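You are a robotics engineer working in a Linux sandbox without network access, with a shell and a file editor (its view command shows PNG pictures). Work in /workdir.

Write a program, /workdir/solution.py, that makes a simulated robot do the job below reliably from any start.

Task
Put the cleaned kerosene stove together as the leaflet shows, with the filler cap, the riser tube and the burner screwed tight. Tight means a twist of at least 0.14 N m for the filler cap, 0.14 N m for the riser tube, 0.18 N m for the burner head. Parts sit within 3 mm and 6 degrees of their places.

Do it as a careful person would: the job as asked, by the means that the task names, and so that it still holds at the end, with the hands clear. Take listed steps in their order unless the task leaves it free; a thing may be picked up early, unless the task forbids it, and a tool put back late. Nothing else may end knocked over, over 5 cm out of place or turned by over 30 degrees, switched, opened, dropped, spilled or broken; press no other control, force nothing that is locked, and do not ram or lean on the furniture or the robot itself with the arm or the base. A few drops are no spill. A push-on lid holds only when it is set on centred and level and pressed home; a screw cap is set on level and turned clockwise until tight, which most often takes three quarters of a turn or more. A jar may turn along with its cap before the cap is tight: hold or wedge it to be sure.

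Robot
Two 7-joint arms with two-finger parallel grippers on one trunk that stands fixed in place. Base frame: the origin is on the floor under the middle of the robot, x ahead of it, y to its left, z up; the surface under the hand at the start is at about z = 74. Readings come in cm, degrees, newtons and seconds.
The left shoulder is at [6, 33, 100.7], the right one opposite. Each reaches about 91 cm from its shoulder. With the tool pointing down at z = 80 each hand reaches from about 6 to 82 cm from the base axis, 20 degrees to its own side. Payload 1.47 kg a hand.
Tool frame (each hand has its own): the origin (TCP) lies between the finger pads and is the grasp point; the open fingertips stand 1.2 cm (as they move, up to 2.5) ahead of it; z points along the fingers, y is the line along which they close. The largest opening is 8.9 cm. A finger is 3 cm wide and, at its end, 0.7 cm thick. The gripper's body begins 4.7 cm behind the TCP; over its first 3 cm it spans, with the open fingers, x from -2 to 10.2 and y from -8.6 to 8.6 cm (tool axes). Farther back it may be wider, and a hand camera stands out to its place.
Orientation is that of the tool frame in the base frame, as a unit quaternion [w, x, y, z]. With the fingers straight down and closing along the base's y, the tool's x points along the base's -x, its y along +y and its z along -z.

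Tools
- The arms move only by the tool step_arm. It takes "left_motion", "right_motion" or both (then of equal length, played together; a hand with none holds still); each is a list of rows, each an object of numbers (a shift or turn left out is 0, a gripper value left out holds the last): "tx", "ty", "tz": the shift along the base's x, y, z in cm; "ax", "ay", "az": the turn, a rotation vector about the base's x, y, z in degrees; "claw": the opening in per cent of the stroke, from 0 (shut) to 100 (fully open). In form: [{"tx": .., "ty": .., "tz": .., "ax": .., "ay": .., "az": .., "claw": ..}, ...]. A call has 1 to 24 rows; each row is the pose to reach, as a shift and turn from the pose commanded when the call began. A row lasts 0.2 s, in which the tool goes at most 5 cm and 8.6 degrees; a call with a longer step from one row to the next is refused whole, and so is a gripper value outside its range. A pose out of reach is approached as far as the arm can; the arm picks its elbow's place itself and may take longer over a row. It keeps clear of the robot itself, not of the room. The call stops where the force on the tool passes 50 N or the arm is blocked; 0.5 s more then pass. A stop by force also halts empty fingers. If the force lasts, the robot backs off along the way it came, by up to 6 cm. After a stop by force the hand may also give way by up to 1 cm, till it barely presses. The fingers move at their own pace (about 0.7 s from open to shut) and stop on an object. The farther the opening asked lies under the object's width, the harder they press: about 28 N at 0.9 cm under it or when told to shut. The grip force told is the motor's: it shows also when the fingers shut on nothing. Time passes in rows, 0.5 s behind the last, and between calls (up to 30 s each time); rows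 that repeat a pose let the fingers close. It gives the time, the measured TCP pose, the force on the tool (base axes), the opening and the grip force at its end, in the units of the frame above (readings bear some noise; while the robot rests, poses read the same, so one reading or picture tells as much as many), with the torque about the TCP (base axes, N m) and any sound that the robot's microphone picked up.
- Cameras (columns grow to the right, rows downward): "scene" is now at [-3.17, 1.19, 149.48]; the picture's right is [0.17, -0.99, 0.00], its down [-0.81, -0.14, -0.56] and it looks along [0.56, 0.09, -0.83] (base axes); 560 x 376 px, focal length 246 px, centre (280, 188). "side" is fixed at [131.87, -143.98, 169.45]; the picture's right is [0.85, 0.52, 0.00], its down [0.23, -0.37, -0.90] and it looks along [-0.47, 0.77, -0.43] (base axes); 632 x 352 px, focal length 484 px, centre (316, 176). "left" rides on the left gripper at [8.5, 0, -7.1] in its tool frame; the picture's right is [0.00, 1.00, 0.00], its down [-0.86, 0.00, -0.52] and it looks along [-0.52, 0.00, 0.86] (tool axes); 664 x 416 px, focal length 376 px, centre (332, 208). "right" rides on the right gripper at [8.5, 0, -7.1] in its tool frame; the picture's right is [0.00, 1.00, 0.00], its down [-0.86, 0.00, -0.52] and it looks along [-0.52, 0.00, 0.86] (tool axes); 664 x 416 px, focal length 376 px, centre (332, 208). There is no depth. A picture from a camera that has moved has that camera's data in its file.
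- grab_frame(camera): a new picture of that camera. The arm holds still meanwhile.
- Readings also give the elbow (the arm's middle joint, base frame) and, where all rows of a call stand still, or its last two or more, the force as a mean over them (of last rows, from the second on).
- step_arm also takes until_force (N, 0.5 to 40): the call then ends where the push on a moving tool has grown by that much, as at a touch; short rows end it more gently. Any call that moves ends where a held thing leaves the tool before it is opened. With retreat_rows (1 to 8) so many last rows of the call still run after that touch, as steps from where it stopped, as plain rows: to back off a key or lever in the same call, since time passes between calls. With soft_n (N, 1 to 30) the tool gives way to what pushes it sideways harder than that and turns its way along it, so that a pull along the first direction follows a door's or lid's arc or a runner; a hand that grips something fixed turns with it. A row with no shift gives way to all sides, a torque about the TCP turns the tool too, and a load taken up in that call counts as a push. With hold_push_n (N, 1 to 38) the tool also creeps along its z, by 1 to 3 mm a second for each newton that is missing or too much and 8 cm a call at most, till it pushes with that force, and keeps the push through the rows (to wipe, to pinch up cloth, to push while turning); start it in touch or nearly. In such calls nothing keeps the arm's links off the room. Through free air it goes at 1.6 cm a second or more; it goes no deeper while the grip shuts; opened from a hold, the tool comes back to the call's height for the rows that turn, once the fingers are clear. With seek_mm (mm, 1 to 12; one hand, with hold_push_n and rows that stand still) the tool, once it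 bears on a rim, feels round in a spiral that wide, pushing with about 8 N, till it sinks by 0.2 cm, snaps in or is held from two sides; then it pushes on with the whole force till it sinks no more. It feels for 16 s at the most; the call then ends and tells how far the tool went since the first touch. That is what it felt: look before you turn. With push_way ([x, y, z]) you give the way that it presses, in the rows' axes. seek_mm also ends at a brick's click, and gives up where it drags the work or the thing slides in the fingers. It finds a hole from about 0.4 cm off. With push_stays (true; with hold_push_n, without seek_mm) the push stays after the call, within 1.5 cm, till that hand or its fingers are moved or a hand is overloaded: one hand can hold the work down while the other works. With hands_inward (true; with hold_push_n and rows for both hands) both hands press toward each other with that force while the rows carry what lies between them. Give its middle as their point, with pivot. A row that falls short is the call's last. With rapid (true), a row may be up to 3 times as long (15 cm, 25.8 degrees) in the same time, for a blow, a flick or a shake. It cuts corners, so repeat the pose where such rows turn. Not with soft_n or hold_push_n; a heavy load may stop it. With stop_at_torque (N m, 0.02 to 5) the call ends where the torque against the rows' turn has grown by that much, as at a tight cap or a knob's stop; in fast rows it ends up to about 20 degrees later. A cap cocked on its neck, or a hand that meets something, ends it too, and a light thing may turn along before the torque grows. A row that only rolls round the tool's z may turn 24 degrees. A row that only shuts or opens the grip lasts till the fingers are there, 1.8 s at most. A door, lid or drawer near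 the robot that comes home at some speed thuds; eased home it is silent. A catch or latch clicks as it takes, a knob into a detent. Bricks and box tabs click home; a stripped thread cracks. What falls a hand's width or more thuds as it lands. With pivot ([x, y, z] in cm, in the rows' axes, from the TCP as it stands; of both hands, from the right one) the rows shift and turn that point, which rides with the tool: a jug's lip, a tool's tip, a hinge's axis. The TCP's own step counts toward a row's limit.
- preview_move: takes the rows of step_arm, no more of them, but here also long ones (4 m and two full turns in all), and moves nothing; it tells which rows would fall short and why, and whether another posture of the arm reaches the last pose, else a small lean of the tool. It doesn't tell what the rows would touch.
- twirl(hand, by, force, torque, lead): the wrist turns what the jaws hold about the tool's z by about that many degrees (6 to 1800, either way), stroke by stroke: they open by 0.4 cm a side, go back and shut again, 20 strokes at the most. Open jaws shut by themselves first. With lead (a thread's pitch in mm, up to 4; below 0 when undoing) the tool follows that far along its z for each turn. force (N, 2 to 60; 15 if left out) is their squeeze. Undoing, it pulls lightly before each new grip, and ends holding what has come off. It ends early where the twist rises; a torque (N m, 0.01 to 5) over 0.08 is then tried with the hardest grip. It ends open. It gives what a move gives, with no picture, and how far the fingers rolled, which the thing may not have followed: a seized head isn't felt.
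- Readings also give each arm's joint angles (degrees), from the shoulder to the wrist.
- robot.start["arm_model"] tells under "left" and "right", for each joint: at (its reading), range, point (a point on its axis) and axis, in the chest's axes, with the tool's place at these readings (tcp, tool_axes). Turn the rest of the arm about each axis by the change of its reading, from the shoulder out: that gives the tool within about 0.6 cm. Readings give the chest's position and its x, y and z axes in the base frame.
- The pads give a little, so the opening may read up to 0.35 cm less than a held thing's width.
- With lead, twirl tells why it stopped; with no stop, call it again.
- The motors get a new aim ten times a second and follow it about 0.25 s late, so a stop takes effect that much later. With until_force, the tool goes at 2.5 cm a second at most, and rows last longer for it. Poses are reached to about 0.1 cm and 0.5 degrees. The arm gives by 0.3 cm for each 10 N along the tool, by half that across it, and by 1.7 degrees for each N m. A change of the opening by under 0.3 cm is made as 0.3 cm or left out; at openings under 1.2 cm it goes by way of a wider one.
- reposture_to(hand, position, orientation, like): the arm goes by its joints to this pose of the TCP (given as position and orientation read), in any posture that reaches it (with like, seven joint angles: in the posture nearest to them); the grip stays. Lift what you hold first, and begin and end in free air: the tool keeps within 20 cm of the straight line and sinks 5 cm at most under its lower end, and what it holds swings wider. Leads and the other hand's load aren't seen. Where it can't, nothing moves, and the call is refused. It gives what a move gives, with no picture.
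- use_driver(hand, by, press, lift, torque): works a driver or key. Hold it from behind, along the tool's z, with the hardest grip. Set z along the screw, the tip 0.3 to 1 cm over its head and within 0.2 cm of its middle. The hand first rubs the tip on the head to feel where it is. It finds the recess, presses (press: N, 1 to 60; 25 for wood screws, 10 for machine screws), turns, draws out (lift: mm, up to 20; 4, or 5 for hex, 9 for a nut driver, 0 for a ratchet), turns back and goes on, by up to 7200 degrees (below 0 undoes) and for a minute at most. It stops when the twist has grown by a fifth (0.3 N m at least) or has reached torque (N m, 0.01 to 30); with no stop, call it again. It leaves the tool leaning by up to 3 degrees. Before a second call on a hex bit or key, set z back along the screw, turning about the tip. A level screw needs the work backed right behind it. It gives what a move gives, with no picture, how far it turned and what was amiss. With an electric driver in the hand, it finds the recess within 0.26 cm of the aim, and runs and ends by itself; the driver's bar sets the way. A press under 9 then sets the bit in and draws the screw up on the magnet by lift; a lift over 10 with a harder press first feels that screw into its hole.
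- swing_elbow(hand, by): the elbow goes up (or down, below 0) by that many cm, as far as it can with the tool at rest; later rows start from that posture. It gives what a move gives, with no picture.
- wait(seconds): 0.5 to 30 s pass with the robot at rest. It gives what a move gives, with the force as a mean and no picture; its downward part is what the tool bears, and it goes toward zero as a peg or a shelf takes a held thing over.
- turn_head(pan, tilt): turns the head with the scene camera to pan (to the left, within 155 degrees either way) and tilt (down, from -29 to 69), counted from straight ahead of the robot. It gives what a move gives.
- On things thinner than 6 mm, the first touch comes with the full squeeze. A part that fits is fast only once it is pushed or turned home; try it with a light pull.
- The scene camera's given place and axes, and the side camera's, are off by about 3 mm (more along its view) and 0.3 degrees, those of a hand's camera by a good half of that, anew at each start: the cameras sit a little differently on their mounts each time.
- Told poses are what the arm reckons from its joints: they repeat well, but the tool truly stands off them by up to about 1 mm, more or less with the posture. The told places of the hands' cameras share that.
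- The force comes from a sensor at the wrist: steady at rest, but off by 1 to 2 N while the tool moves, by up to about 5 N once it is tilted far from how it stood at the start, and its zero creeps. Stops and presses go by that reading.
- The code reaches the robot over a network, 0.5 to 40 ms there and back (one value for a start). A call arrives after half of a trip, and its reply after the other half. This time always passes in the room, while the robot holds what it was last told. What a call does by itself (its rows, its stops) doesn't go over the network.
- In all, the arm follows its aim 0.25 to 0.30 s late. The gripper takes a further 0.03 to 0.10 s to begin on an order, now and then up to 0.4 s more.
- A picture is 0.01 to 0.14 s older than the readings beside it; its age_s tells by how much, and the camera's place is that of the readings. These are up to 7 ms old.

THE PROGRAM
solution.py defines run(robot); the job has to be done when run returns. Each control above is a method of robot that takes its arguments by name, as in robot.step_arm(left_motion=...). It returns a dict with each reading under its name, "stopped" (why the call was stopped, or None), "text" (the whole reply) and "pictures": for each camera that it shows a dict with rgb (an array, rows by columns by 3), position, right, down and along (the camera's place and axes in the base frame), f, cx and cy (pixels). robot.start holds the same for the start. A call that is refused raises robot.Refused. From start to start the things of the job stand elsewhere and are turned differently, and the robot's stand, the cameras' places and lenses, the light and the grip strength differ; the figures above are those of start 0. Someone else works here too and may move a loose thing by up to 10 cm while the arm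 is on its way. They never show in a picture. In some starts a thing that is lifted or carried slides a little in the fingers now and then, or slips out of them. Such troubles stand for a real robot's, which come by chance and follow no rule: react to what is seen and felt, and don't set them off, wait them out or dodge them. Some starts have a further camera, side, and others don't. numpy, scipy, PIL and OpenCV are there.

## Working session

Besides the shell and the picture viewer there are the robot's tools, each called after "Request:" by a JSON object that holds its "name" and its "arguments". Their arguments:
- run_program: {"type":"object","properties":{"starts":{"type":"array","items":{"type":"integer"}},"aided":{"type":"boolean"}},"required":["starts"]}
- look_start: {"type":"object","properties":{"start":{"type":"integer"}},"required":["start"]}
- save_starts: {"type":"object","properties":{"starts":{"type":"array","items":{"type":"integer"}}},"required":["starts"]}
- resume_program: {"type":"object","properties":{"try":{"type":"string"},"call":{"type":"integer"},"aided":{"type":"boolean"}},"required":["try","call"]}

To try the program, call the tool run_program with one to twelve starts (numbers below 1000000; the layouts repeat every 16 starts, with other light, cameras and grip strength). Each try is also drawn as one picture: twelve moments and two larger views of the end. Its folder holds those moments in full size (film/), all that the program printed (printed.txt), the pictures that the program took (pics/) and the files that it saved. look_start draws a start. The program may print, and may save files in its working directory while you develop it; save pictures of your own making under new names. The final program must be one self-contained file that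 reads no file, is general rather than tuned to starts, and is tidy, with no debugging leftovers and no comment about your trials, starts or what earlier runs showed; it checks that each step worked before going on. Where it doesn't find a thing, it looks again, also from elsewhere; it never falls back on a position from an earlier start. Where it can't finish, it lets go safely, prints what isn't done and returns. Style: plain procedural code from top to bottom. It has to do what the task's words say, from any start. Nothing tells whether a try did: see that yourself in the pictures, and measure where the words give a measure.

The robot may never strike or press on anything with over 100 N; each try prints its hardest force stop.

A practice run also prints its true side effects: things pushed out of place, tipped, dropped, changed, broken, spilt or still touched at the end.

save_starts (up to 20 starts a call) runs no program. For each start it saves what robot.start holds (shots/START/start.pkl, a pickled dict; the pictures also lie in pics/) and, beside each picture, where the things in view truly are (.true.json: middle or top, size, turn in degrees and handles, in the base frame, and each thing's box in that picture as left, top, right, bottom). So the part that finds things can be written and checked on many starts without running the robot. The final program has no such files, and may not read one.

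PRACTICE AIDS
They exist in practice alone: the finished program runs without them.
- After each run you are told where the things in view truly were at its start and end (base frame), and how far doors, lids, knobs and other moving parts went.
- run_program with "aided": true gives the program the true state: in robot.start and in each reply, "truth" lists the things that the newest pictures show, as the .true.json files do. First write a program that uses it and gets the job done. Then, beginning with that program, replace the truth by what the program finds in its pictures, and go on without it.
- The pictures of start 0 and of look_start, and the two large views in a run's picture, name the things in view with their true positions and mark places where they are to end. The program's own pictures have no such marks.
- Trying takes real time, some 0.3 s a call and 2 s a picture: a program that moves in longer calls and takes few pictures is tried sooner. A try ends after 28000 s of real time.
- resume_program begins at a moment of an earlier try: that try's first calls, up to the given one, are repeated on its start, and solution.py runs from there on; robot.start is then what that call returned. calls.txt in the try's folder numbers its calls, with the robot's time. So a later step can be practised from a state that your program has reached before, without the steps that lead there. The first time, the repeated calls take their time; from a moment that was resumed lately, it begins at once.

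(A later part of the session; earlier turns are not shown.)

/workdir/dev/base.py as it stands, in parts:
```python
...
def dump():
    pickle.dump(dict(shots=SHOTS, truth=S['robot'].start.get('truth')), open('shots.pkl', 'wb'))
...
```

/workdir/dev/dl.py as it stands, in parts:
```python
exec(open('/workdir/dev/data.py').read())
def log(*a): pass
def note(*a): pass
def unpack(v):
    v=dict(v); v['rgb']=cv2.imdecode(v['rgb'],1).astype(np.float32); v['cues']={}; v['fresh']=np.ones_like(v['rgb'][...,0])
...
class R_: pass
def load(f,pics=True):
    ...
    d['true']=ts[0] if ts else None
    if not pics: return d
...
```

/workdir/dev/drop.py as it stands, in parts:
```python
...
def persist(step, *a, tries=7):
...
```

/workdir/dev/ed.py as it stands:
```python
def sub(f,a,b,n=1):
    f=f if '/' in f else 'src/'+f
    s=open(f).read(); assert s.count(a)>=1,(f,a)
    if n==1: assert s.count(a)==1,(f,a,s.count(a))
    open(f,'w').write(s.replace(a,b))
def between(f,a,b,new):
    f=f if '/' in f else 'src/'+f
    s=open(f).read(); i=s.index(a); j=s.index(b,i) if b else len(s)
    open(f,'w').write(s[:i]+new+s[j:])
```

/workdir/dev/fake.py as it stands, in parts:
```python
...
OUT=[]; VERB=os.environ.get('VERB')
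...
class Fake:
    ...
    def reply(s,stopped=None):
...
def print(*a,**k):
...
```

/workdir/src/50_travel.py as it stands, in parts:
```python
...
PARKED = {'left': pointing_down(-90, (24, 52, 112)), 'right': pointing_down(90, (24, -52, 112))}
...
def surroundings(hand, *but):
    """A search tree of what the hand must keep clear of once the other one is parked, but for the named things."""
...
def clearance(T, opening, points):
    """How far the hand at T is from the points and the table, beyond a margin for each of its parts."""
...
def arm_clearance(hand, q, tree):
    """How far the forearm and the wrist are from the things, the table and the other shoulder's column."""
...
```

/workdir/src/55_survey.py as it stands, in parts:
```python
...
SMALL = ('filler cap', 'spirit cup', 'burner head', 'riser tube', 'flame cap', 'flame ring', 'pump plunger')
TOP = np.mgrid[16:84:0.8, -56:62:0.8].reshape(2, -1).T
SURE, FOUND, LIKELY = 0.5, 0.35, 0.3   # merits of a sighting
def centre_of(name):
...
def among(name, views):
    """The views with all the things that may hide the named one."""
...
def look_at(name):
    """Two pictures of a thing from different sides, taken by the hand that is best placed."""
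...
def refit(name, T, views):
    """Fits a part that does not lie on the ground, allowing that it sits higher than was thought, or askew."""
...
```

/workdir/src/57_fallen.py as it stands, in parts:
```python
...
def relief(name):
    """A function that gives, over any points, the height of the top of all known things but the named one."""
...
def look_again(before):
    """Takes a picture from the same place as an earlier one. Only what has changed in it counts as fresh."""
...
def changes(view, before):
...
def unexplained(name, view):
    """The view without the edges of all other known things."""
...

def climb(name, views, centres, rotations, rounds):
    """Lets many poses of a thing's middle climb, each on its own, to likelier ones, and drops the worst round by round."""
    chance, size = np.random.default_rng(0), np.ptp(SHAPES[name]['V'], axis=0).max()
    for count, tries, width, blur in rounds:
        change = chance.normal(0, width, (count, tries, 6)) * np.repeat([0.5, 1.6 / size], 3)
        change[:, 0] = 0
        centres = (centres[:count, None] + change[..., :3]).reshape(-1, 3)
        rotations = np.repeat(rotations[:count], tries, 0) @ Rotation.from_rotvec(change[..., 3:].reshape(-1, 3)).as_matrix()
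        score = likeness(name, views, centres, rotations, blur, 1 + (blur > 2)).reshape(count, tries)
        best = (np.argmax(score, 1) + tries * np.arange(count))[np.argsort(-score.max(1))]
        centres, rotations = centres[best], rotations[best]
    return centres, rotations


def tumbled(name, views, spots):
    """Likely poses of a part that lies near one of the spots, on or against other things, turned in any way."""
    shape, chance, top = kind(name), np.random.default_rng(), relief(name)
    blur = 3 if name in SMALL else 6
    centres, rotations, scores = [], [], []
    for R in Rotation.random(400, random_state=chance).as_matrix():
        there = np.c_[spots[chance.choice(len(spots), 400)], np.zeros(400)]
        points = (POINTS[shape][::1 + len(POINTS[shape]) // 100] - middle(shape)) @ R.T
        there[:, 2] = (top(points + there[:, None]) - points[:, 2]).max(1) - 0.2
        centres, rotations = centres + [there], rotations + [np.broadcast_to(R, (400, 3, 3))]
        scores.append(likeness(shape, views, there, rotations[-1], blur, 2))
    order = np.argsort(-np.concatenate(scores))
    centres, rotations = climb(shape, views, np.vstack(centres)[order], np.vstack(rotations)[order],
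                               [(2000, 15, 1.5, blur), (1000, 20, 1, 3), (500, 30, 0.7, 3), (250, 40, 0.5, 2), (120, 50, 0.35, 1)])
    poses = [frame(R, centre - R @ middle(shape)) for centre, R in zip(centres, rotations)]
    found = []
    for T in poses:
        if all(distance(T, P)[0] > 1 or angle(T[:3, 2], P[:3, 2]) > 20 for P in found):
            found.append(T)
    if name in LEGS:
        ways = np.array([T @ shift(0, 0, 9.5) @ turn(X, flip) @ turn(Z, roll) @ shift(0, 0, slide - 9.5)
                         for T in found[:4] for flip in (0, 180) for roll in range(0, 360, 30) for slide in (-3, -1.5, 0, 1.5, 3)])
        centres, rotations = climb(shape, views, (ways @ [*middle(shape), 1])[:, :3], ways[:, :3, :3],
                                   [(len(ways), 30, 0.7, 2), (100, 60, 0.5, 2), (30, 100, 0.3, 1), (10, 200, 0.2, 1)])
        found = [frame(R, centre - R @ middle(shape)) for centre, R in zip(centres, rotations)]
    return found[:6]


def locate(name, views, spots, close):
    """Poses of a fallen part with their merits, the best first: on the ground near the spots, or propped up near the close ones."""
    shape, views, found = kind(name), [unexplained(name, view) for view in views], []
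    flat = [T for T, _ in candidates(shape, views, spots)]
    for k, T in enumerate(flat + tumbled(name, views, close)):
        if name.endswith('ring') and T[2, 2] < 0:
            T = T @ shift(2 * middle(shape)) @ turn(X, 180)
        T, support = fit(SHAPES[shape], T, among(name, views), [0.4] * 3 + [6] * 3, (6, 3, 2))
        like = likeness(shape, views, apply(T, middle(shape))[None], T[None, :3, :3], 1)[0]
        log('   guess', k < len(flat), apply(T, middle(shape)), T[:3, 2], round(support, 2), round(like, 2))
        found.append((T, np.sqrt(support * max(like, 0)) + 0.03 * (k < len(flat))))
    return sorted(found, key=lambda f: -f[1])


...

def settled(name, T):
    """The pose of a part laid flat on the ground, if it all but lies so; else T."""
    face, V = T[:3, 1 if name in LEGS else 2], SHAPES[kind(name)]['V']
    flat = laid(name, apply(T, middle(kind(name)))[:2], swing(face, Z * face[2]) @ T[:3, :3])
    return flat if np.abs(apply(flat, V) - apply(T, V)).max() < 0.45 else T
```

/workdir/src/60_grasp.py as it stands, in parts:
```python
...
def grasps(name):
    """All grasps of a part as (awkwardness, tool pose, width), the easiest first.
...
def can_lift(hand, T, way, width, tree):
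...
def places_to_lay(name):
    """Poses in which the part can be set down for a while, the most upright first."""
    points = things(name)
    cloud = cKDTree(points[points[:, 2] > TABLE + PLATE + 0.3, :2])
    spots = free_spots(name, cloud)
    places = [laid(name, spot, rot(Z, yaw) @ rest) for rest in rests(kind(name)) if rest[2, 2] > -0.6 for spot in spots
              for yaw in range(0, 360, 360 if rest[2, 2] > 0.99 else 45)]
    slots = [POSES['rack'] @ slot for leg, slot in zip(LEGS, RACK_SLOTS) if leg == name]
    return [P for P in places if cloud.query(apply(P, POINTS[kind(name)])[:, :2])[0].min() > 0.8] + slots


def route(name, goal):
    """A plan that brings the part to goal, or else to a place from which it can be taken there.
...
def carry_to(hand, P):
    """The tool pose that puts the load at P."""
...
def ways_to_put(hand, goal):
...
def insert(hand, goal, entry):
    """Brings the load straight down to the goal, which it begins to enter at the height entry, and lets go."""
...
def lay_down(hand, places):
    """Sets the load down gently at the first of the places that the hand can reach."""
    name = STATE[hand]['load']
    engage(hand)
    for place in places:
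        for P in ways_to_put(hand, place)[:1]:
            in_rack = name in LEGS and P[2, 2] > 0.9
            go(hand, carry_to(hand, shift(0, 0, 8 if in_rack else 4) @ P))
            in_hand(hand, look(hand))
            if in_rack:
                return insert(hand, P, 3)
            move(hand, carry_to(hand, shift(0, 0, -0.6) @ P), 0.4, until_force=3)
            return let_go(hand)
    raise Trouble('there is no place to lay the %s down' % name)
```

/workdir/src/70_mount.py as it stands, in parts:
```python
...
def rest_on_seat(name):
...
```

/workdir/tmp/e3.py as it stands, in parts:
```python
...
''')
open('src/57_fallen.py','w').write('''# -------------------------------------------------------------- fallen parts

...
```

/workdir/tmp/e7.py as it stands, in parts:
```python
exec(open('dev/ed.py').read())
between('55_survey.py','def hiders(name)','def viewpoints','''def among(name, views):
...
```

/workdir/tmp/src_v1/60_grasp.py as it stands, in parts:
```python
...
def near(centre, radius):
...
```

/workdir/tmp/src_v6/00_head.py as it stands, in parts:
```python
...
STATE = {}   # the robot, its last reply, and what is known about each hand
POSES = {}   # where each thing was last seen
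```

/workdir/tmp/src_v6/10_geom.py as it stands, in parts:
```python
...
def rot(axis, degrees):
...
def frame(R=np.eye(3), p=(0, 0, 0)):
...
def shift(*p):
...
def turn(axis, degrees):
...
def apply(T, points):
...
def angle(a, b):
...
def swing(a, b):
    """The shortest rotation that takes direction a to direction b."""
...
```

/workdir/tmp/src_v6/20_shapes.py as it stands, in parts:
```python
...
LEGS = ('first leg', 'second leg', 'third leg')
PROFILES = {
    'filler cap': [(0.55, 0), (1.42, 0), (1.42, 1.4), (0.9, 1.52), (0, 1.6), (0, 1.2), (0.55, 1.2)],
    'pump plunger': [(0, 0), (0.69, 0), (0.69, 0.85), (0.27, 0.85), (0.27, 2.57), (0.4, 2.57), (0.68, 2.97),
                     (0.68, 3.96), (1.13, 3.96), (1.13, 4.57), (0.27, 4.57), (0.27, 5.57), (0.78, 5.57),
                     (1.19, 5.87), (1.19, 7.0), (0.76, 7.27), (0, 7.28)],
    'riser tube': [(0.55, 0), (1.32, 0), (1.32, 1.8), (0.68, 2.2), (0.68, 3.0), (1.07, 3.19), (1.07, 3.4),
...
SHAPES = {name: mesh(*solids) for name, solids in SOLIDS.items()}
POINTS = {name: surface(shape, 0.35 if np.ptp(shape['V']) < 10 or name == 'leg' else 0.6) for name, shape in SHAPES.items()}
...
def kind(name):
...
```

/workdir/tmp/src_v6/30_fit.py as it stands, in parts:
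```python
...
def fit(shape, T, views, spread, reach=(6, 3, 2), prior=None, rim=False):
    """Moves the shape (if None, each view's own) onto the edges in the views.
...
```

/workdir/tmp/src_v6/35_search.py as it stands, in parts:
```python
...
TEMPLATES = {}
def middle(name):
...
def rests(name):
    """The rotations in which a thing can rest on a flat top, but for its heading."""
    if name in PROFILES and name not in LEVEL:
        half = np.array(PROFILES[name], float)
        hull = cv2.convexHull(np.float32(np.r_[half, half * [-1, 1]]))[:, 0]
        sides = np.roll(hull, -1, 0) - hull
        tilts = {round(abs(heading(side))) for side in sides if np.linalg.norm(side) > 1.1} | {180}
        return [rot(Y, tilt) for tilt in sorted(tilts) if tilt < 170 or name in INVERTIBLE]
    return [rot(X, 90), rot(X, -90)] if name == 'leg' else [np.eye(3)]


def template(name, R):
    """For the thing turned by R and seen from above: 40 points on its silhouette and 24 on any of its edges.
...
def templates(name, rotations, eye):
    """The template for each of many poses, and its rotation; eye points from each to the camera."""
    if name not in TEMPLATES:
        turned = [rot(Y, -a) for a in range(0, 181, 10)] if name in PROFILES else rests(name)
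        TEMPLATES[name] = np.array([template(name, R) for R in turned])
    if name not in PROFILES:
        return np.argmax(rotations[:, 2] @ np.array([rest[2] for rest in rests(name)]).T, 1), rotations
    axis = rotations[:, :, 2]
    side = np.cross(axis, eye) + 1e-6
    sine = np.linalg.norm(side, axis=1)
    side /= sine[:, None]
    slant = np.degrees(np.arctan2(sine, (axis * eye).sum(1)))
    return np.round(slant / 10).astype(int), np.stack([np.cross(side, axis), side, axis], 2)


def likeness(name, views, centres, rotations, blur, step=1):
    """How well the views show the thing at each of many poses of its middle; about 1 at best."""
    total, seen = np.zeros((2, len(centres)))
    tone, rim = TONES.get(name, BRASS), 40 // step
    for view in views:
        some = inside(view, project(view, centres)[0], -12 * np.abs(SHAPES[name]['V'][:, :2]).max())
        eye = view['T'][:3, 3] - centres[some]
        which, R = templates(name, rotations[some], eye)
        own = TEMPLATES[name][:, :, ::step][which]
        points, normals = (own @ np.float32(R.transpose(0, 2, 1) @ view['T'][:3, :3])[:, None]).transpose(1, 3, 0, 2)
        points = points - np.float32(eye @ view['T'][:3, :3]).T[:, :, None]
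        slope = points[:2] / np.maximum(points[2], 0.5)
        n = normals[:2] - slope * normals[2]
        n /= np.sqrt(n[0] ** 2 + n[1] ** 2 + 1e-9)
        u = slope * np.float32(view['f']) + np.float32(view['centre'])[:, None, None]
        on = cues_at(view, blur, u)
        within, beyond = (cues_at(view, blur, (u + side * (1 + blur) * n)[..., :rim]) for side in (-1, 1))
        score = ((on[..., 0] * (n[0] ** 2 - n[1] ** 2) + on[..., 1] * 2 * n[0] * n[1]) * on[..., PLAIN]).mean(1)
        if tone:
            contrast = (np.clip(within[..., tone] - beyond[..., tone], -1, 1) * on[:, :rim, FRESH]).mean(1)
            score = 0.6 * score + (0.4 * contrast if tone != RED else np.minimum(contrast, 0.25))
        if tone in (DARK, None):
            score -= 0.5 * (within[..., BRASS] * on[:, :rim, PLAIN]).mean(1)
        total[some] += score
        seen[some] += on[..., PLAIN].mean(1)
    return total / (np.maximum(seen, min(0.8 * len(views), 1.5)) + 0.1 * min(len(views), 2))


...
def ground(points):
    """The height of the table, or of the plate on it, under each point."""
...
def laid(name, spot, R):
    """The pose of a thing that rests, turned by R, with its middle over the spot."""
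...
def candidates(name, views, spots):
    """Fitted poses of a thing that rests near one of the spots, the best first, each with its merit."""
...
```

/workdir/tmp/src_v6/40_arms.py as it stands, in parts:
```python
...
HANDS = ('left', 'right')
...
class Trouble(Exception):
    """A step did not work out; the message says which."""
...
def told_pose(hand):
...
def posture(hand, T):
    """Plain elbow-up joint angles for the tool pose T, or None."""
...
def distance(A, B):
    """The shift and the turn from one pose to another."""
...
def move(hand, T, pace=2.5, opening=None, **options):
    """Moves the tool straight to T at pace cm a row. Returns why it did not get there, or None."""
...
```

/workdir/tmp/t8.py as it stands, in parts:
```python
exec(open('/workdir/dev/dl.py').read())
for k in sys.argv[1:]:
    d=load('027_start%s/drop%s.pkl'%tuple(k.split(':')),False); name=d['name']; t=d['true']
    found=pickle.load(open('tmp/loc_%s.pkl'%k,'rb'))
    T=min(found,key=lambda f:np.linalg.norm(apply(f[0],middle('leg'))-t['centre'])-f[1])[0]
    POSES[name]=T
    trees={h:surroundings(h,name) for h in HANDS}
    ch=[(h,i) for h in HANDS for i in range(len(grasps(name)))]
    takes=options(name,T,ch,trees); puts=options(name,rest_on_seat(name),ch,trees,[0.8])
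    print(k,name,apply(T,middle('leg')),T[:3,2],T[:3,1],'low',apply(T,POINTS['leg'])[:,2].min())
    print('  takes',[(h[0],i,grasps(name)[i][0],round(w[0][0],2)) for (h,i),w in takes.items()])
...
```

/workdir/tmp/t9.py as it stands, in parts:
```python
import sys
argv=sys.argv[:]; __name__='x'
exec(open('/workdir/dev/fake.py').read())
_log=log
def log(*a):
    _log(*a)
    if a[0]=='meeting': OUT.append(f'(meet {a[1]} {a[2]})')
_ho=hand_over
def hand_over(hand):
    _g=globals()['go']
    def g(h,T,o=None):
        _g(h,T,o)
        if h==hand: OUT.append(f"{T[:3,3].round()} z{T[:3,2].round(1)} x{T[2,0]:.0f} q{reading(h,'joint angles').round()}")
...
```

View /workdir/tmp/a.png

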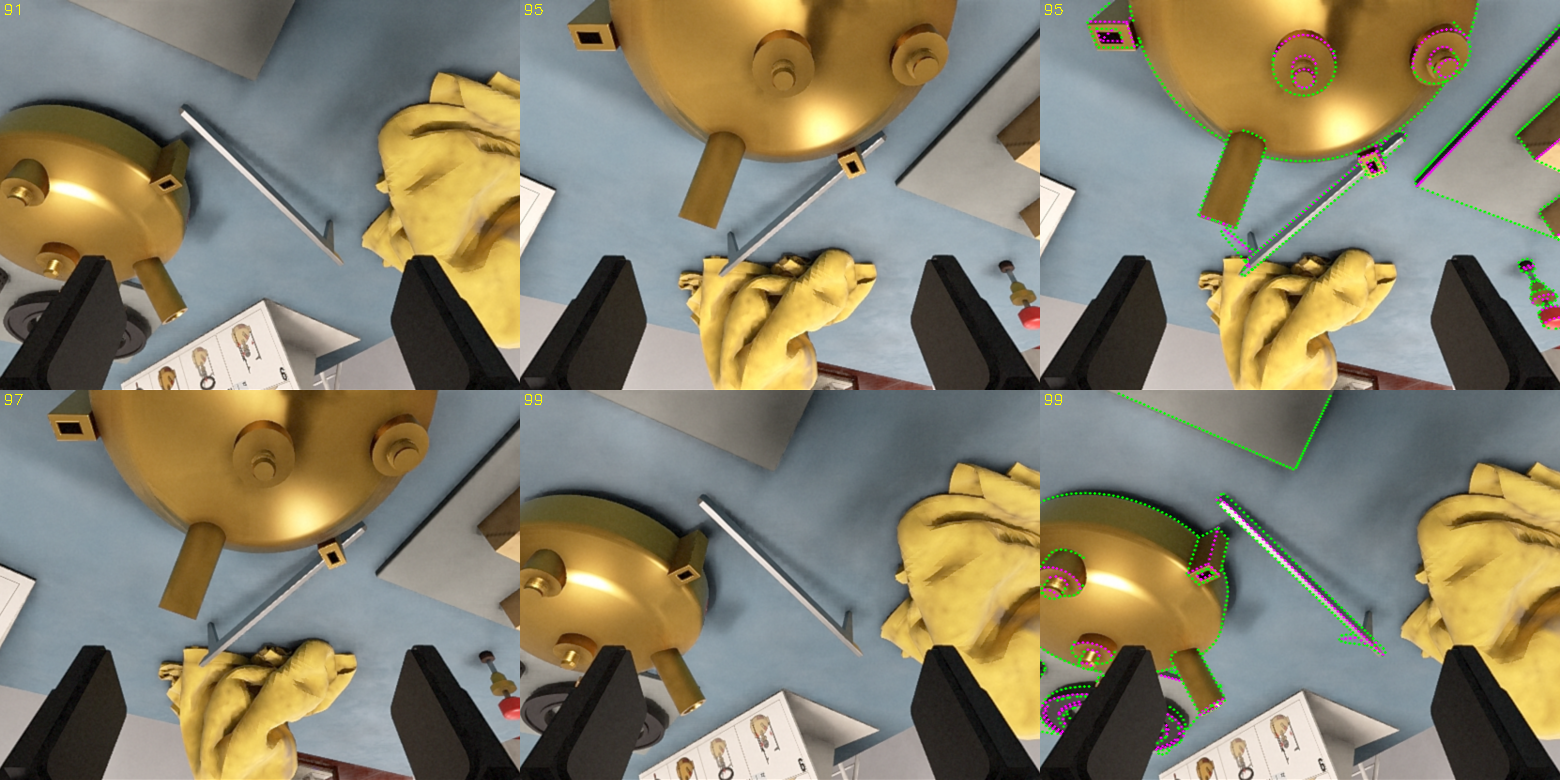

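```bash
cd /workdir && python3 - <<'E'
exec(open('dev/ed.py').read())
sub('src/35_search.py',"return [rot(X, 90), rot(X, -90)] if name == 'leg' else [np.eye(3)]","return [rot(X, 90), rot(X, -90), rot(Y, 78.3), rot(Y, -90)] if name == 'leg' else [np.eye(3)]")
between('src/35_search.py',"    if name not in TEMPLATES:","    axis = rotations[:, :, 2]",'''    if name not in TEMPLATES:
        rolled = [rot(X, 90) @ rot(Z, roll) for roll in range(0, 360, 20)] if name == 'leg' else rests(name)
        turned = [rot(Y, -a) for a in range(0, 181, 10)] if name in PROFILES else rolled
        TEMPLATES[name] = np.array([template(name, R) for R in turned]), np.array([R[2] for R in turned])
    shapes, sides = TEMPLATES[name]
    if name not in PROFILES:
        return shapes, np.argmax((eye[:, None] @ rotations)[:, 0] @ sides.T, 1), rotations
''')
sub('src/35_search.py','''    """The template for each of many poses, and its rotation; eye points from each to the camera."""''','''    """A thing's templates, which of them suits each of many poses, and its rotation; eye points from each to the camera."""''')
sub('src/35_search.py',"return np.round(slant / 10).astype(int), np.stack","return shapes, np.round(slant / 10).astype(int), np.stack")
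sub('src/35_search.py','''        which, R = templates(name, rotations[some], eye)
        own = TEMPLATES[name][:, :, ::step][which]
''','''        shapes, which, R = templates(name, rotations[some], eye)
        own = shapes[:, :, ::step][which]
''')
between('src/57_fallen.py','def settled(',None,'''def settled(name, T):
    """The pose of a part at rest on the ground, if it all but lies so; else T."""
    spot, V = apply(T, middle(kind(name)))[:2], SHAPES[kind(name)]['V']
    poses = [laid(name, spot, swing(T[:3, :3] @ rest[2], Z) @ T[:3, :3]) for rest in rests(kind(name))]
    return next((P for P in poses if np.abs(apply(P, V) - apply(T, V)).max() < 0.45), T)
''')
sub('src/60_grasp.py','''    places = [laid(name, spot, rot(Z, yaw) @ rest) for rest in rests(kind(name)) if rest[2, 2] > -0.6 for spot in spots
''','''    steady = rests('leg')[:2] if name in LEGS else [rest for rest in rests(name) if rest[2, 2] > -0.6]
    places = [laid(name, spot, rot(Z, yaw) @ rest) for rest in steady for spot in spots
''')
open('tmp/t11.py','w').write('''exec(open('/workdir/dev/dl.py').read())
for f in sorted(sum([glob.glob('/workdir/runs/'+a) for a in sys.argv[1:]],[])):
    d,V,B=load(f); name=d['name']; t0=time.time()
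    if len(V)==2: continue
    ts=[t for t in d['truth'] if t['name']=='stove leg' and min(np.linalg.norm(centre_of(l)-t['centre']) for l in LEGS if l!=name)>1]
    found=locate(name,V[:2]+[changes(v,b) for v,b in zip(V[2:],B)],TOP,near(centre_of(name),20))
    pickle.dump(found,open('tmp/loc_%s.pkl'%f[-24:-4].replace('/','_'),'wb'))
    e=lambda T:min(np.linalg.norm(apply(T,middle('leg'))-t['centre']) for t in ts)
    print(f[-20:-4],name[:6],[t['tilt'] for t in ts],'|',*['%.2f e%.1f t%.0f;'%(m,e(T),angle(T[:3,2],Z)) for T,m in found[:4]],'%.0fs'%(time.time()-t0),flush=True)
''')
E
export OMP_NUM_THREADS=1; (timeout 570 python3 tmp/t11.py '030_start4*/drop*' '030_start50/drop*' '030_start52/drop*' > tmp/o1.txt 2>&1 &  timeout 570 python3 tmp/t11.py '030_start5[36]/drop*' '030_start6*/drop*' > tmp/o2.txt 2>&1; wait); cat tmp/o1.txt tmp/o2.txt | cut -c1-200
```

```text
start48/drop0073 first  [78] | 0.70 e0.1 t78; 0.70 e0.1 t78; 0.67 e0.1 t78; 0.67 e0.1 t78; 49s
start48/drop0147 second [73, 78] | 0.48 e2.3 t73; 0.46 e3.5 t72; 0.43 e2.4 t88; 0.41 e1.9 t87; 46s
start48/drop0245 third  [99, 78] | 0.47 e2.8 t102; 0.47 e2.9 t79; 0.46 e2.9 t80; 0.45 e5.1 t102; 45s
start50/drop0075 first  [94] | 0.60 e0.1 t94; 0.57 e0.1 t94; 0.56 e0.1 t94; 0.56 e0.1 t94; 47s
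start50/drop0139 second [79] | 0.67 e0.2 t79; 0.64 e0.3 t78; 0.64 e0.1 t78; 0.62 e0.9 t102; 46s
start50/drop0195 second [90] | 0.65 e0.1 t90; 0.62 e0.2 t89; 0.62 e0.1 t90; 0.62 e0.2 t89; 48s
start50/drop0325 third  [96, 152] | 0.56 e0.1 t96; 0.55 e0.1 t96; 0.55 e0.1 t96; 0.55 e0.1 t96; 42s
start52/drop0132 second [87] | 0.43 e0.7 t92; 0.43 e0.4 t88; 0.42 e4.2 t86; 0.42 e0.5 t89; 44s
start52/drop0248 third  [78] | 0.57 e0.2 t77; 0.53 e0.2 t78; 0.53 e0.2 t77; 0.53 e0.2 t76; 42s
start53/drop0077 first  [90] | 0.51 e0.1 t90; 0.50 e0.2 t90; 0.50 e0.2 t90; 0.50 e1.0 t91; 47s
start53/drop0145 second [90] | 0.52 e0.5 t89; 0.50 e0.6 t91; 0.49 e0.4 t89; 0.49 e0.3 t88; 44s
start56/drop0070 first  [93] | 0.61 e0.1 t93; 0.59 e0.1 t93; 0.59 e0.1 t93; 0.59 e0.2 t93; 46s
start56/drop0161 second [81, 94] | 0.77 e0.4 t81; 0.66 e3.7 t77; 0.64 e5.7 t78; 0.63 e3.1 t84; 43s
start56/drop0251 third  [90, 93, 94] | 0.48 e0.1 t93; 0.48 e0.2 t90; 0.39 e3.0 t94; 0.38 e3.2 t92; 46s
start61/drop0077 first  [90] | 0.52 e0.2 t90; 0.52 e0.2 t90; 0.52 e0.2 t90; 0.51 e0.2 t90; 47s
start61/drop0139 second [90, 77, 90] | 0.74 e0.1 t90; 0.74 e0.1 t90; 0.71 e0.1 t90; 0.71 e0.2 t90; 44s
start61/drop0177 second [90, 90] | 0.77 e0.1 t90; 0.74 e0.2 t90; 0.74 e0.1 t90; 0.74 e0.1 t90; 42s
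start61/drop0270 third  [107, 90] | 0.57 e0.3 t107; 0.56 e0.3 t107; 0.56 e0.2 t107; 0.55 e0.2 t107; 40s
```

```bash
cd /workdir && python3 - <<'E'
exec(open('dev/ed.py').read())
between('src/57_fallen.py',"def climb(","def tumbled(",'''def climb(name, views, centres, rotations, rounds):
    """Lets many poses of a thing's middle climb, each on its own, to likelier ones, and drops the worst round by round.

    Returns the poses that are left and differ, the best first.
    """
    chance, size = np.random.default_rng(0), np.ptp(SHAPES[name]['V'], axis=0).max()
    for count, tries, width, blur in rounds:
        change = chance.normal(0, width, (count, tries, 6)) * np.repeat([0.5, 1.6 / size], 3)
        change[:, 0] = 0
        centres = (centres[:count, None] + change[..., :3]).reshape(-1, 3)
        rotations = np.repeat(rotations[:count], tries, 0) @ Rotation.from_rotvec(change[..., 3:].reshape(-1, 3)).as_matrix()
        score = likeness(name, views, centres, rotations, blur, 1 + (blur > 2)).reshape(count, tries)
        best = (np.argmax(score, 1) + tries * np.arange(count))[np.argsort(-score.max(1))]
        centres, rotations = centres[best], rotations[best]
    found, axes = [], [2] if name in PROFILES else [0, 2]
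    for centre, R in zip(centres, rotations):
        T = frame(R, centre - R @ middle(name))
        if all(distance(T, P)[0] > 1 or max(angle(R[:, k], P[:3, k]) for k in axes) > 20 for P in found):
            found.append(T)
    return found


''')
between('src/57_fallen.py',"    centres, rotations = climb(shape, views, np.vstack(centres)","def locate(",'''    found = climb(shape, views, np.vstack(centres)[order], np.vstack(rotations)[order],
                  [(2000, 15, 1.5, blur), (1000, 20, 1, 3), (500, 30, 0.7, 3), (250, 40, 0.5, 2), (120, 50, 0.35, 1)])
    if name in LEGS:
        ways = np.array([T @ shift(0, 0, 9.5) @ turn(X, flip) @ turn(Z, roll) @ shift(0, 0, slide - 9.5)
                         for T in found[:4] for flip in (0, 180) for roll in range(0, 360, 30) for slide in (-3, -1.5, 0, 1.5, 3)])
        found = climb(shape, views, (ways @ [*middle(shape), 1])[:, :3], ways[:, :3, :3],
                      [(len(ways), 30, 0.7, 2), (len(ways) // 2, 40, 0.5, 2), (60, 100, 0.3, 1), (40, 100, 0.2, 1)])
    return found[:8]


''')
s=open('tmp/t11.py').read().replace("if len(V)==2: continue","if len(V)!=2: continue").replace("V[:2]+[changes(v,b) for v,b in zip(V[2:],B)],TOP,near(centre_of(name),20)","V,d['spots'],d['close']")
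open('tmp/t12.py','w').write(s)
E
export OMP_NUM_THREADS=1; (timeout 570 python3 tmp/t12.py '030_start4*/drop*' '030_start50/drop*' '030_start52/drop*' > tmp/o1.txt 2>&1 &  timeout 570 python3 tmp/t12.py '030_start5[36]/drop*' '030_start6*/drop*' > tmp/o2.txt 2>&1; wait); cat tmp/o1.txt tmp/o2.txt | cut -c1-200
```

```text
start48/drop0077 first  [78] | 0.68 e0.5 t78; 0.66 e0.5 t78; 0.62 e0.5 t102; 0.58 e1.6 t78; 4s
start48/drop0084 first  [78] | 0.71 e0.5 t78; 0.68 e0.5 t102; 0.64 e1.5 t102; 0.64 e1.0 t102; 4s
start48/drop0152 second [73, 78] | 0.56 e0.1 t73; 0.45 e3.0 t73; 0.41 e3.0 t73; 0.33 e4.1 t89; 4s
start48/drop0249 third  [99, 78] | 0.49 e2.5 t118; 0.48 e3.5 t117; 0.45 e1.2 t93; 0.44 e2.1 t60; 4s
start50/drop0080 first  [94] | 0.61 e0.1 t93; 0.58 e3.1 t94; 0.57 e3.1 t87; 0.57 e3.3 t86; 3s
start50/drop0145 second [79] | 0.52 e4.6 t118; 0.48 e1.9 t112; 0.48 e5.2 t68; 0.47 e2.9 t112; 4s
start50/drop0199 second [90] | 0.71 e0.4 t90; 0.68 e0.4 t90; 0.60 e1.3 t90; 0.60 e0.8 t90; 3s
start50/drop0330 third  [96, 152] | 0.49 e0.5 t93; 0.47 e3.9 t76; 0.46 e3.2 t96; 0.46 e4.9 t84; 4s
start50/drop0334 third  [96, 152] | 0.42 e5.4 t94; 0.42 e3.6 t96; 0.39 e3.7 t96; 0.39 e2.3 t95; 4s
start52/drop0138 second [87] | 0.51 e0.3 t87; 0.42 e1.6 t87; 0.41 e3.1 t92; 0.36 e0.3 t84; 3s
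start52/drop0253 third  [78] | 0.53 e28.2 t90; 0.53 e28.1 t90; 0.52 e30.2 t90; 0.51 e30.6 t89; 4s
start53/drop0083 first  [90] | 0.66 e0.3 t89; 0.62 e3.1 t91; 0.62 e3.4 t91; 0.61 e3.1 t89; 4s
start53/drop0149 second [90] | 0.56 e0.1 t90; 0.41 e6.1 t131; 0.38 e7.5 t50; 0.36 e7.7 t134; 3s
start56/drop0074 first  [93] | 0.40 e0.3 t92; 0.31 e1.4 t78; 0.28 e1.9 t79; 0.26 e7.9 t69; 4s
start56/drop0166 second [81, 94] | 0.36 e13.6 t106; 0.35 e2.9 t79; 0.33 e15.3 t69; 0.33 e4.6 t89; 4s
start56/drop0170 second [81, 94] | 0.57 e0.2 t81; 0.52 e0.4 t80; 0.47 e0.9 t81; 0.47 e0.9 t99; 3s
start56/drop0174 second [81, 94] | 0.64 e0.1 t81; 0.53 e3.6 t81; 0.52 e1.2 t99; 0.51 e0.7 t81; 4s
start56/drop0256 third  [90, 93, 94] | 0.38 e3.7 t48; 0.36 e3.5 t87; 0.35 e3.6 t87; 0.34 e3.6 t131; 4s
start56/drop0260 third  [90, 93, 94] | 0.26 e10.1 t43; 0.24 e7.1 t137; 0.24 e8.1 t137; 0.24 e7.6 t42; 4s
start61/drop0081 first  [90] | 0.69 e0.1 t90; 0.66 e0.1 t90; 0.55 e0.6 t90; 0.55 e1.4 t90; 4s
start61/drop0181 second [90, 90] | 0.68 e0.1 t90; 0.66 e0.1 t90; 0.64 e0.1 t90; 0.52 e3.6 t90; 3s
start61/drop0277 third  [107, 90] | 0.50 e0.2 t107; 0.46 e0.3 t107; 0.44 e1.2 t107; 0.44 e0.6 t107; 4s
```

```bash
cd /workdir && python3 - <<'E'
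exec(open('dev/ed.py').read())
sub('src/57_fallen.py','''    found = climb(shape, views, np.vstack(centres)[order], np.vstack(rotations)[order],
                  [(2000,''','''    found = [POSES[name]]
    found += climb(shape, views, np.vstack(centres)[order], np.vstack(rotations)[order],
                   [(2000,''')
sub('src/57_fallen.py','for T in found[:4] for flip','for T in found[:5] for flip')
sub('src/57_fallen.py','''    """Likely poses of a part that lies near one of the spots, on or against other things, turned in any way."""''','''    """Likely poses of a part that lies where it was thought to, or near one of the spots, on or against things and turned in any way."""''')
between('src/57_fallen.py',"def locate(","def settled(",'''def locate(name, views, spot):
    """The likeliest pose of a part that fell over the spot, and its merit. It may lie anywhere on the ground, or propped up near by."""
    shape, views, found = kind(name), [unexplained(name, view) for view in views], []
    flat = [T for T, _ in candidates(shape, views, TOP)]
    for k, T in enumerate(flat + tumbled(name, views, near(spot, 14 if name in SMALL else 20))):
        if name.endswith('ring') and T[2, 2] < 0:
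            T = T @ shift(2 * middle(shape)) @ turn(X, 180)
        T, support = fit(SHAPES[shape], T, among(name, views), [0.4] * 3 + [6] * 3, (6, 3, 2))
        like = likeness(shape, views, apply(T, middle(shape))[None], T[None, :3, :3], 1)[0]
        log('   guess', k < len(flat), apply(T, middle(shape)), T[:3, 2], round(support, 2), round(like, 2))
        found.append((T, np.sqrt(support * max(like, 0)) + 0.03 * (k < len(flat))))
    return max(found, key=lambda f: f[1])


def recover(name):
    """Finds a part that has fallen: back where it was, on its seat, or elsewhere, which a closer look then has to bear out."""
    source, left = STATE['fallen'][name]
    points = apply(left, POINTS[kind(name)])
    POSES[name] = shift(0, 0, min((relief(name)(points) - points[:, 2]).max(), 0)) @ left
    spot, views = centre_of(name), look_at(name)
    T, merit = max((refit(name, T, views) for T in (source, rest_on_seat(name))), key=lambda f: f[1])
    if merit < FOUND:
        views += [look_again(view) for view in STATE['overview']]
        for _ in range(3):
            T, merit = locate(name, views, spot)
            if merit < 0.2 or np.linalg.norm(apply(T, middle(kind(name))) - centre_of(name)) < 1:
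                break
            POSES[name] = T
            views += look_at(name)
    if merit < LIKELY:
        raise Trouble('the %s was not found' % name)
    POSES[name] = T
    STATE['lost'].remove(name)


''')
open('tmp/t13.py','w').write('''exec(open('/workdir/dev/dl.py').read())
for a in sys.argv[1:]:
    s,*ks=a.split(':'); Vc=[]
    for k in ks[1:]: Vc+=load(f'030_start{s}/drop{k}.pkl')[1]
    d,V,B=load(f'030_start{s}/drop{ks[0]}.pkl'); name=d['name']; t0=time.time(); spot=centre_of(name)
    ts=[t for t in d['truth'] if t['name']=='stove leg' and min(np.linalg.norm(centre_of(l)-t['centre']) for l in LEGS if l!=name)>1]
    POSES[name]=pickle.load(open('tmp/loc_%s.pkl'%f'030_start{s}/drop{ks[0]}.pkl'.replace('/','_')[:-4],'rb'))[0][0]
    T,m=locate(name,V[:2]+[changes(v,b) for v,b in zip(V[2:],B)]+Vc,spot)
    pickle.dump(T,open(f'tmp/leg_{s}_{ks[0]}.pkl','wb'))
    e=lambda T:min(np.linalg.norm(apply(T,middle('leg'))-t['centre']) for t in ts)
    print(a,name[:6],[t['tilt'] for t in ts],'|','%.2f e%.1f t%.0f;'%(m,e(T),angle(T[:3,2],Z)),'%.0fs'%(time.time()-t0),flush=True)
''')
E
export OMP_NUM_THREADS=1; (timeout 570 python3 tmp/t13.py 48:0245:0249 48:0147:0152 52:0132:0138 50:0139:0145 48:0073:0077 50:0075:0080 61:0077:0081 > tmp/o1.txt 2>&1 &  timeout 570 python3 tmp/t13.py 56:0251:0256 52:0248:0253 50:0325:0330 53:0077:0083 56:0070:0074 56:0161:0170 > tmp/o2.txt 2>&1; wait); cat tmp/o1.txt tmp/o2.txt | cut -c1-200
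```

```text
48:0245:0249 third  [99, 78] | 0.51 e0.1 t99; 56s
48:0147:0152 second [73, 78] | 0.58 e0.1 t73; 55s
52:0132:0138 second [87] | 0.40 e4.8 t88; 59s
50:0139:0145 second [79] | 0.68 e0.1 t79; 55s
48:0073:0077 first  [78] | 0.68 e0.1 t78; 53s
50:0075:0080 first  [94] | 0.58 e0.2 t93; 51s
61:0077:0081 first  [90] | 0.56 e0.1 t90; 54s
56:0251:0256 third  [90, 93, 94] | 0.48 e0.1 t90; 49s
52:0248:0253 third  [78] | 0.56 e0.2 t78; 50s
50:0325:0330 third  [96, 152] | 0.55 e0.1 t96; 59s
53:0077:0083 first  [90] | 0.57 e0.1 t90; 53s
56:0070:0074 first  [93] | 0.54 e0.1 t93; 56s
56:0161:0170 second [81, 94] | 0.67 e0.1 t81; 50s
```

```bash
cd /workdir && cat > tmp/t14.py <<'E'
exec(open('/workdir/dev/dl.py').read())
for a in sys.argv[1:]:
    s,k=a.split(':'); d=load(f'030_start{s}/drop{k}.pkl',False); name=d['name']
    T=settled(name,pickle.load(open(f'tmp/leg_{s}_{k}.pkl','rb'))); POSES[name]=T; t0=time.time()
    print(a,name,apply(T,middle('leg')),'axis',T[:3,2],'tank',POSES['tank'][:2,3],'rack',POSES['rack'][:2,3])
    try:
        plan,place=route(name,rest_on_seat(name)); print('   plan',plan['hand'],round(plan['merit'],2),plan['width'],plan['grasp'][2,2:],None if place is None else (apply(place,middle('leg')),place[:3,2]),'%.0fs'%(time.time()-t0))
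    except Trouble as e:
        print('  ',e,len(places_to_lay(name)))
        rows=[]
        for h in HANDS:
            tree=surroundings(h,name)
            for i,(_,G,w) in enumerate(grasps(name)):
                U=T@G
                if angle(U[:3,2],-Z)<70:
                    q=posture(h,U); back=U@shift(0,0,-5)
                    rows.append((round(clearance(U,w+0.6,tree.data),2),h,w,G[2,2:].round(1),'back',round(min(clearance(shift(0,0,up)@back,w+.6,tree.data) for up in (0,5,12)),2),'arm',None if q is None else round(arm_clearance(h,q,tree),1),can_lift(h,U,Z,w,tree)))
        for r in sorted(rows,key=lambda r:-r[0])[:8]: print('      ',*r)
E
OMP_NUM_THREADS=1 python3 tmp/t14.py 48:0073 50:0075 52:0248 53:0077 56:0070 61:0077 48:0245; grep -B12 -m1 "did not get through" runs/030_start61/log.txt | cut -c1-200;  grep -B8 -m1 "no place to lay" runs/030_start56/log.txt | cut -c1-200
```

```text
48:0073 first leg [62.48 20.25 74.64] axis [ 0.94 -0.28  0.2 ] tank [49.29 12.  ] rack [41.44 31.18]
   plan left -2.64 0.48 [-0. 10.] None 1s
50:0075 first leg [39.44 24.05 75.32] axis [-0.92 -0.38 -0.06] tank [47.43  9.6 ] rack [43.21 28.28]
   plan left 0.2 0.98 [-0.57 15.48] (array([32.8 , 18.4 , 75.04]), array([-0.71, -0.71,  0.  ])) 7s
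52:0248 third leg [48.95 27.55 74.64] axis [0.92 0.34 0.2 ] tank [43.92 15.62] rack [39.89 32.84]
   plan right -0.69 0.48 [-0. 10.] None 2s
53:0077 first leg [55.81 27.82 74.86] axis [ 1.    0.04 -0.01] tank [51.62 13.17] rack [52.57 33.39]
   there is no way to take the first leg 61
       -0.3 left 0.98 [-0.6 12. ] back 0.89 arm 5.3 True
       -0.3 left 0.98 [-0.6 12. ] back 0.86 arm 5.3 True
       -0.3 right 0.98 [-0.6 12. ] back 0.89 arm None False
       -0.3 right 0.98 [-0.6 12. ] back 0.86 arm None False
       -0.32 left 0.98 [-0.6 15.5] back 0.01 arm None False
       -0.32 left 0.98 [-0.6 15.5] back -0.03 arm None False
       -0.32 right 0.98 [-0.6 15.5] back 0.01 arm None False
       -0.32 right 0.98 [-0.6 15.5] back -0.03 arm None False
56:0070 first leg [41.46 22.67 74.68] axis [-0.94 -0.35 -0.05] tank [47.41 14.3 ] rack [45.57 32.79]
   plan left -0.06 0.98 [-0.57 15.48] (array([31.2 ,  5.6 , 74.24]), array([-0.71, -0.71,  0.  ])) 3s
61:0077 first leg [33.13  4.31 74.24] axis [-0.16  0.99  0.  ] tank [45.05  1.33] rack [35.65 22.34]
   plan right 0.06 0.98 [-0.  13.5] (array([54.4 , 17.6 , 75.04]), array([ 0.71, -0.71,  0.  ])) 7s
48:0245 third leg [36.78  0.56 75.72] axis [-0.24  0.96 -0.16] tank [49.37 11.96] rack [41.44 31.18]
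   plan right -0.31 0.98 [-0. 10.] None 2s
  seen first leg 0.65 [33.15  4.39 74.24] tilt 90.0 -171.0
plan right 0.06 0.98 3.0 tilt 0 lean 90 True
86 repo r  p[34.17  8.58 91.56] f[0.2 0.  0.1] m[ 0.02  0.04 -0.01] g8.89/0 
87 step r  p[34.22  8.57 91.61] f[ 0.1  0.3 -0.2] m[-0.03  0.01 -0.01] g4.03/0 
88 step r  p[34.25  8.5  81.61] f[0.2 0.1 0. ] m[ 0.    0.03 -0.01] g4.03/0 
89 look right
  last look 0.73 [-0.02 -0.1  -0.07] 0.3
90 step r  p[34.18  8.52 80.  ] f[ 0.  -0.1  0.2] m[0.01 0.   0.  ] g2.93/0 
91 step r {'until_force': 4} p[34.2   8.55 76.52] f[0.1 0.1 0.5] m[-0.01  0.03  0.  ] g2.93/0 stopped in row 5 (right hand): the force on the tool changed by as much as was asked; the 
92 step r  p[34.2   8.55 76.55] f[-0.2 -0.4  0.5] m[0.12 0.   0.01] g0.99/27 
took first leg True 0.99 0.98 [-0.01  0.03 -0.05]
93 step r  p[34.17  8.5  82.56] f[ 0.   0.1 -1. ] m[ 0.02  0.01 -0.01] g0.99/28 
TROUBLE the right hand did not get through
83 step l  p[32.45 20.93 81.06] f[0.7 0.5 0.4] m[-0.07  0.12 -0.03] g4.05/0 
84 look left
  last look 0.62 [0.03 0.08 0.02] 0.2
85 step l  p[33.37 21.37 79.93] f[0.7 0.3 0.2] m[-0.05  0.09 -0.02] g3.04/0 
86 step l {'until_force': 4} p[35.49 22.2  76.94] f[0.9 0.6 1.5] m[-0.09  0.09 -0.02] g3.04/0 
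87 step l  p[35.48 22.2  76.95] f[0.8 0.4 1.1] m[-0.1   0.09  0.02] g0.99/28 
took first leg True 0.99 0.98 [-0.02 -0.    0.28]
88 step l  p[35.48 22.24 82.97] f[ 0.6  0.4 -0.5] m[-0.08  0.14 -0.03] g0.99/27 
TROUBLE there is no place to lay the first leg down
```

```bash
cd /workdir && python3 - <<'E'
exec(open('dev/ed.py').read())
sub('src/60_grasp.py',"        for P in ways_to_put(hand, place)[:1]:","        for P in ways_to_put(hand, shift(0, 0, 0.35) @ place)[:1]:")
sub('src/60_grasp.py',"                return insert(hand, P, 3)\n            move(hand, carry_to(hand, shift(0, 0, -0.6) @ P)","                return insert(hand, place, 3)\n            move(hand, carry_to(hand, shift(0, 0, -0.95) @ P)")
between('src/57_fallen.py','def settled(',None,'''def settled(name, T):
    """The pose of a part at rest on the ground, if it all but lies so; else T, raised a little if it dips into the ground."""
    spot, points = apply(T, middle(kind(name)))[:2], POINTS[kind(name)]
    for rest in rests(kind(name)):
        P = laid(name, spot, swing(T[:3, :3] @ rest[2], Z) @ T[:3, :3])
        if np.abs(apply(P, points) - apply(T, points)).max() < 0.45:
            return P
    return shift(0, 0, np.clip(laid(name, spot, T[:3, :3])[2, 3] - T[2, 3], 0, 0.3)) @ T
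''')
open('tmp/t15.py','w').write('''import sys
argv=sys.argv[:]; __name__='x'
exec(open('/workdir/dev/fake.py').read())
for a in argv[1:]:
    s,k=a.split(':'); d=pickle.load(open(f'/workdir/runs/030_start{s}/drop{k}.pkl','rb')); name=d['name']
    P,c,st=pickle.load(open(f'/workdir/tmp/scene{int(s)%16}.pkl','rb')); st.update(d['start'])
    POSES.clear(); POSES.update(d['poses']); STATE.update(d['state']); r=Fake(st); STATE['robot']=r; OUT.clear()
    r.q={h:posture(h,PARKED[h]) for h in HANDS}; STATE['now']=r.reply(); STATE['lost']=set()
    for h in HANDS: STATE[h].update({'bias':np.eye(4),'sent':told_pose(h),'load':None})
    POSES[name]=pickle.load(open(f'tmp/leg_{s}_{k}.pkl','rb'))
    print(a,persist(mount,name,tries=4),' '.join(OUT))
''')
E
OMP_NUM_THREADS=1 python3 tmp/t15.py 61:0077 56:0070 50:0075 53:0077 48:0073 | cut -c1-400
```

```text
61:0077 the right hand did not get through [first l r m0.06 w0.98 t0 L90 VIA] 
   GO FAIL ['mount', 'pick_up', 'lay_down'] from [34.2  8.4 82.3] [-0. -0. -1.] [ 56.  17.  -0. 120.  -0.  42. -43.] to [55.9 13.6 81.5] [-0.  0. -1.] [43.01 52.81  0.   63.22  0.   63.96 88.01]
      rises [(82.3, 1.52, 7.3)]
      falls [(81.5, 2.42, 2.2), (84.5, 2.42, 2.7), (87.5, 2.42, 2.2), (91.5, 2.42, 3.0), (96.5, 2.42, 5.8)] 
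   !! the right hand did not get through 
   !! there is no room to hand the first leg over 
   !! there is no room to hand the first leg over 
   GO FAIL ['persist', 'free_hands', 'lay_down'] from [34.2  8.4 82.3] [-0. -0. -1.] [ 56.  17.  -0. 120.  -0.  42. -43.] to [26.2  5.7 80.7] [ 0.  0. -1.] [ 66.65   9.27  -4.26 135.33   1.19  35.42 151.47]
      rises [(82.3, 1.52, 7.3)]
      falls [(80.7, 2.38, 8.4), (83.7, 2.8, 10.7), (86.7, 2.8, 14.0), (90.7, 2.8, 14.0), (95.7, 2.8, 14.0), (101.7, 2.8, 14.0), (108.7, 2.8, 14.0), (116.7, 2.8, 14.7)] 
   !! the right hand did not get through
56:0070 None [first l l m-0.06 w0.98 t38 L55 VIA] (q4 174 first ) [first l r m-0.56 w0.98 t0 L90]
50:0075 None [first l l m0.2 w0.98 t40 L55 VIA] [first l l m-0.55 w0.98 t0 L90]
53:0077 there is no way to take the first leg 
   !! there is no way to take the first leg 
   !! there is no way to take the first leg 
   !! there is no way to take the first leg 
   !! there is no way to take the first leg
48:0073 there is no place to lay the first leg down [first l l m-2.64 w0.48 t12 L90] 
   !! the first leg cannot be brought to its place as it is held 
   !! the first leg cannot be brought to its place as it is held 
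   !! the first leg cannot be brought to its place as it is held 
   !! there is no place to lay the first leg down
```

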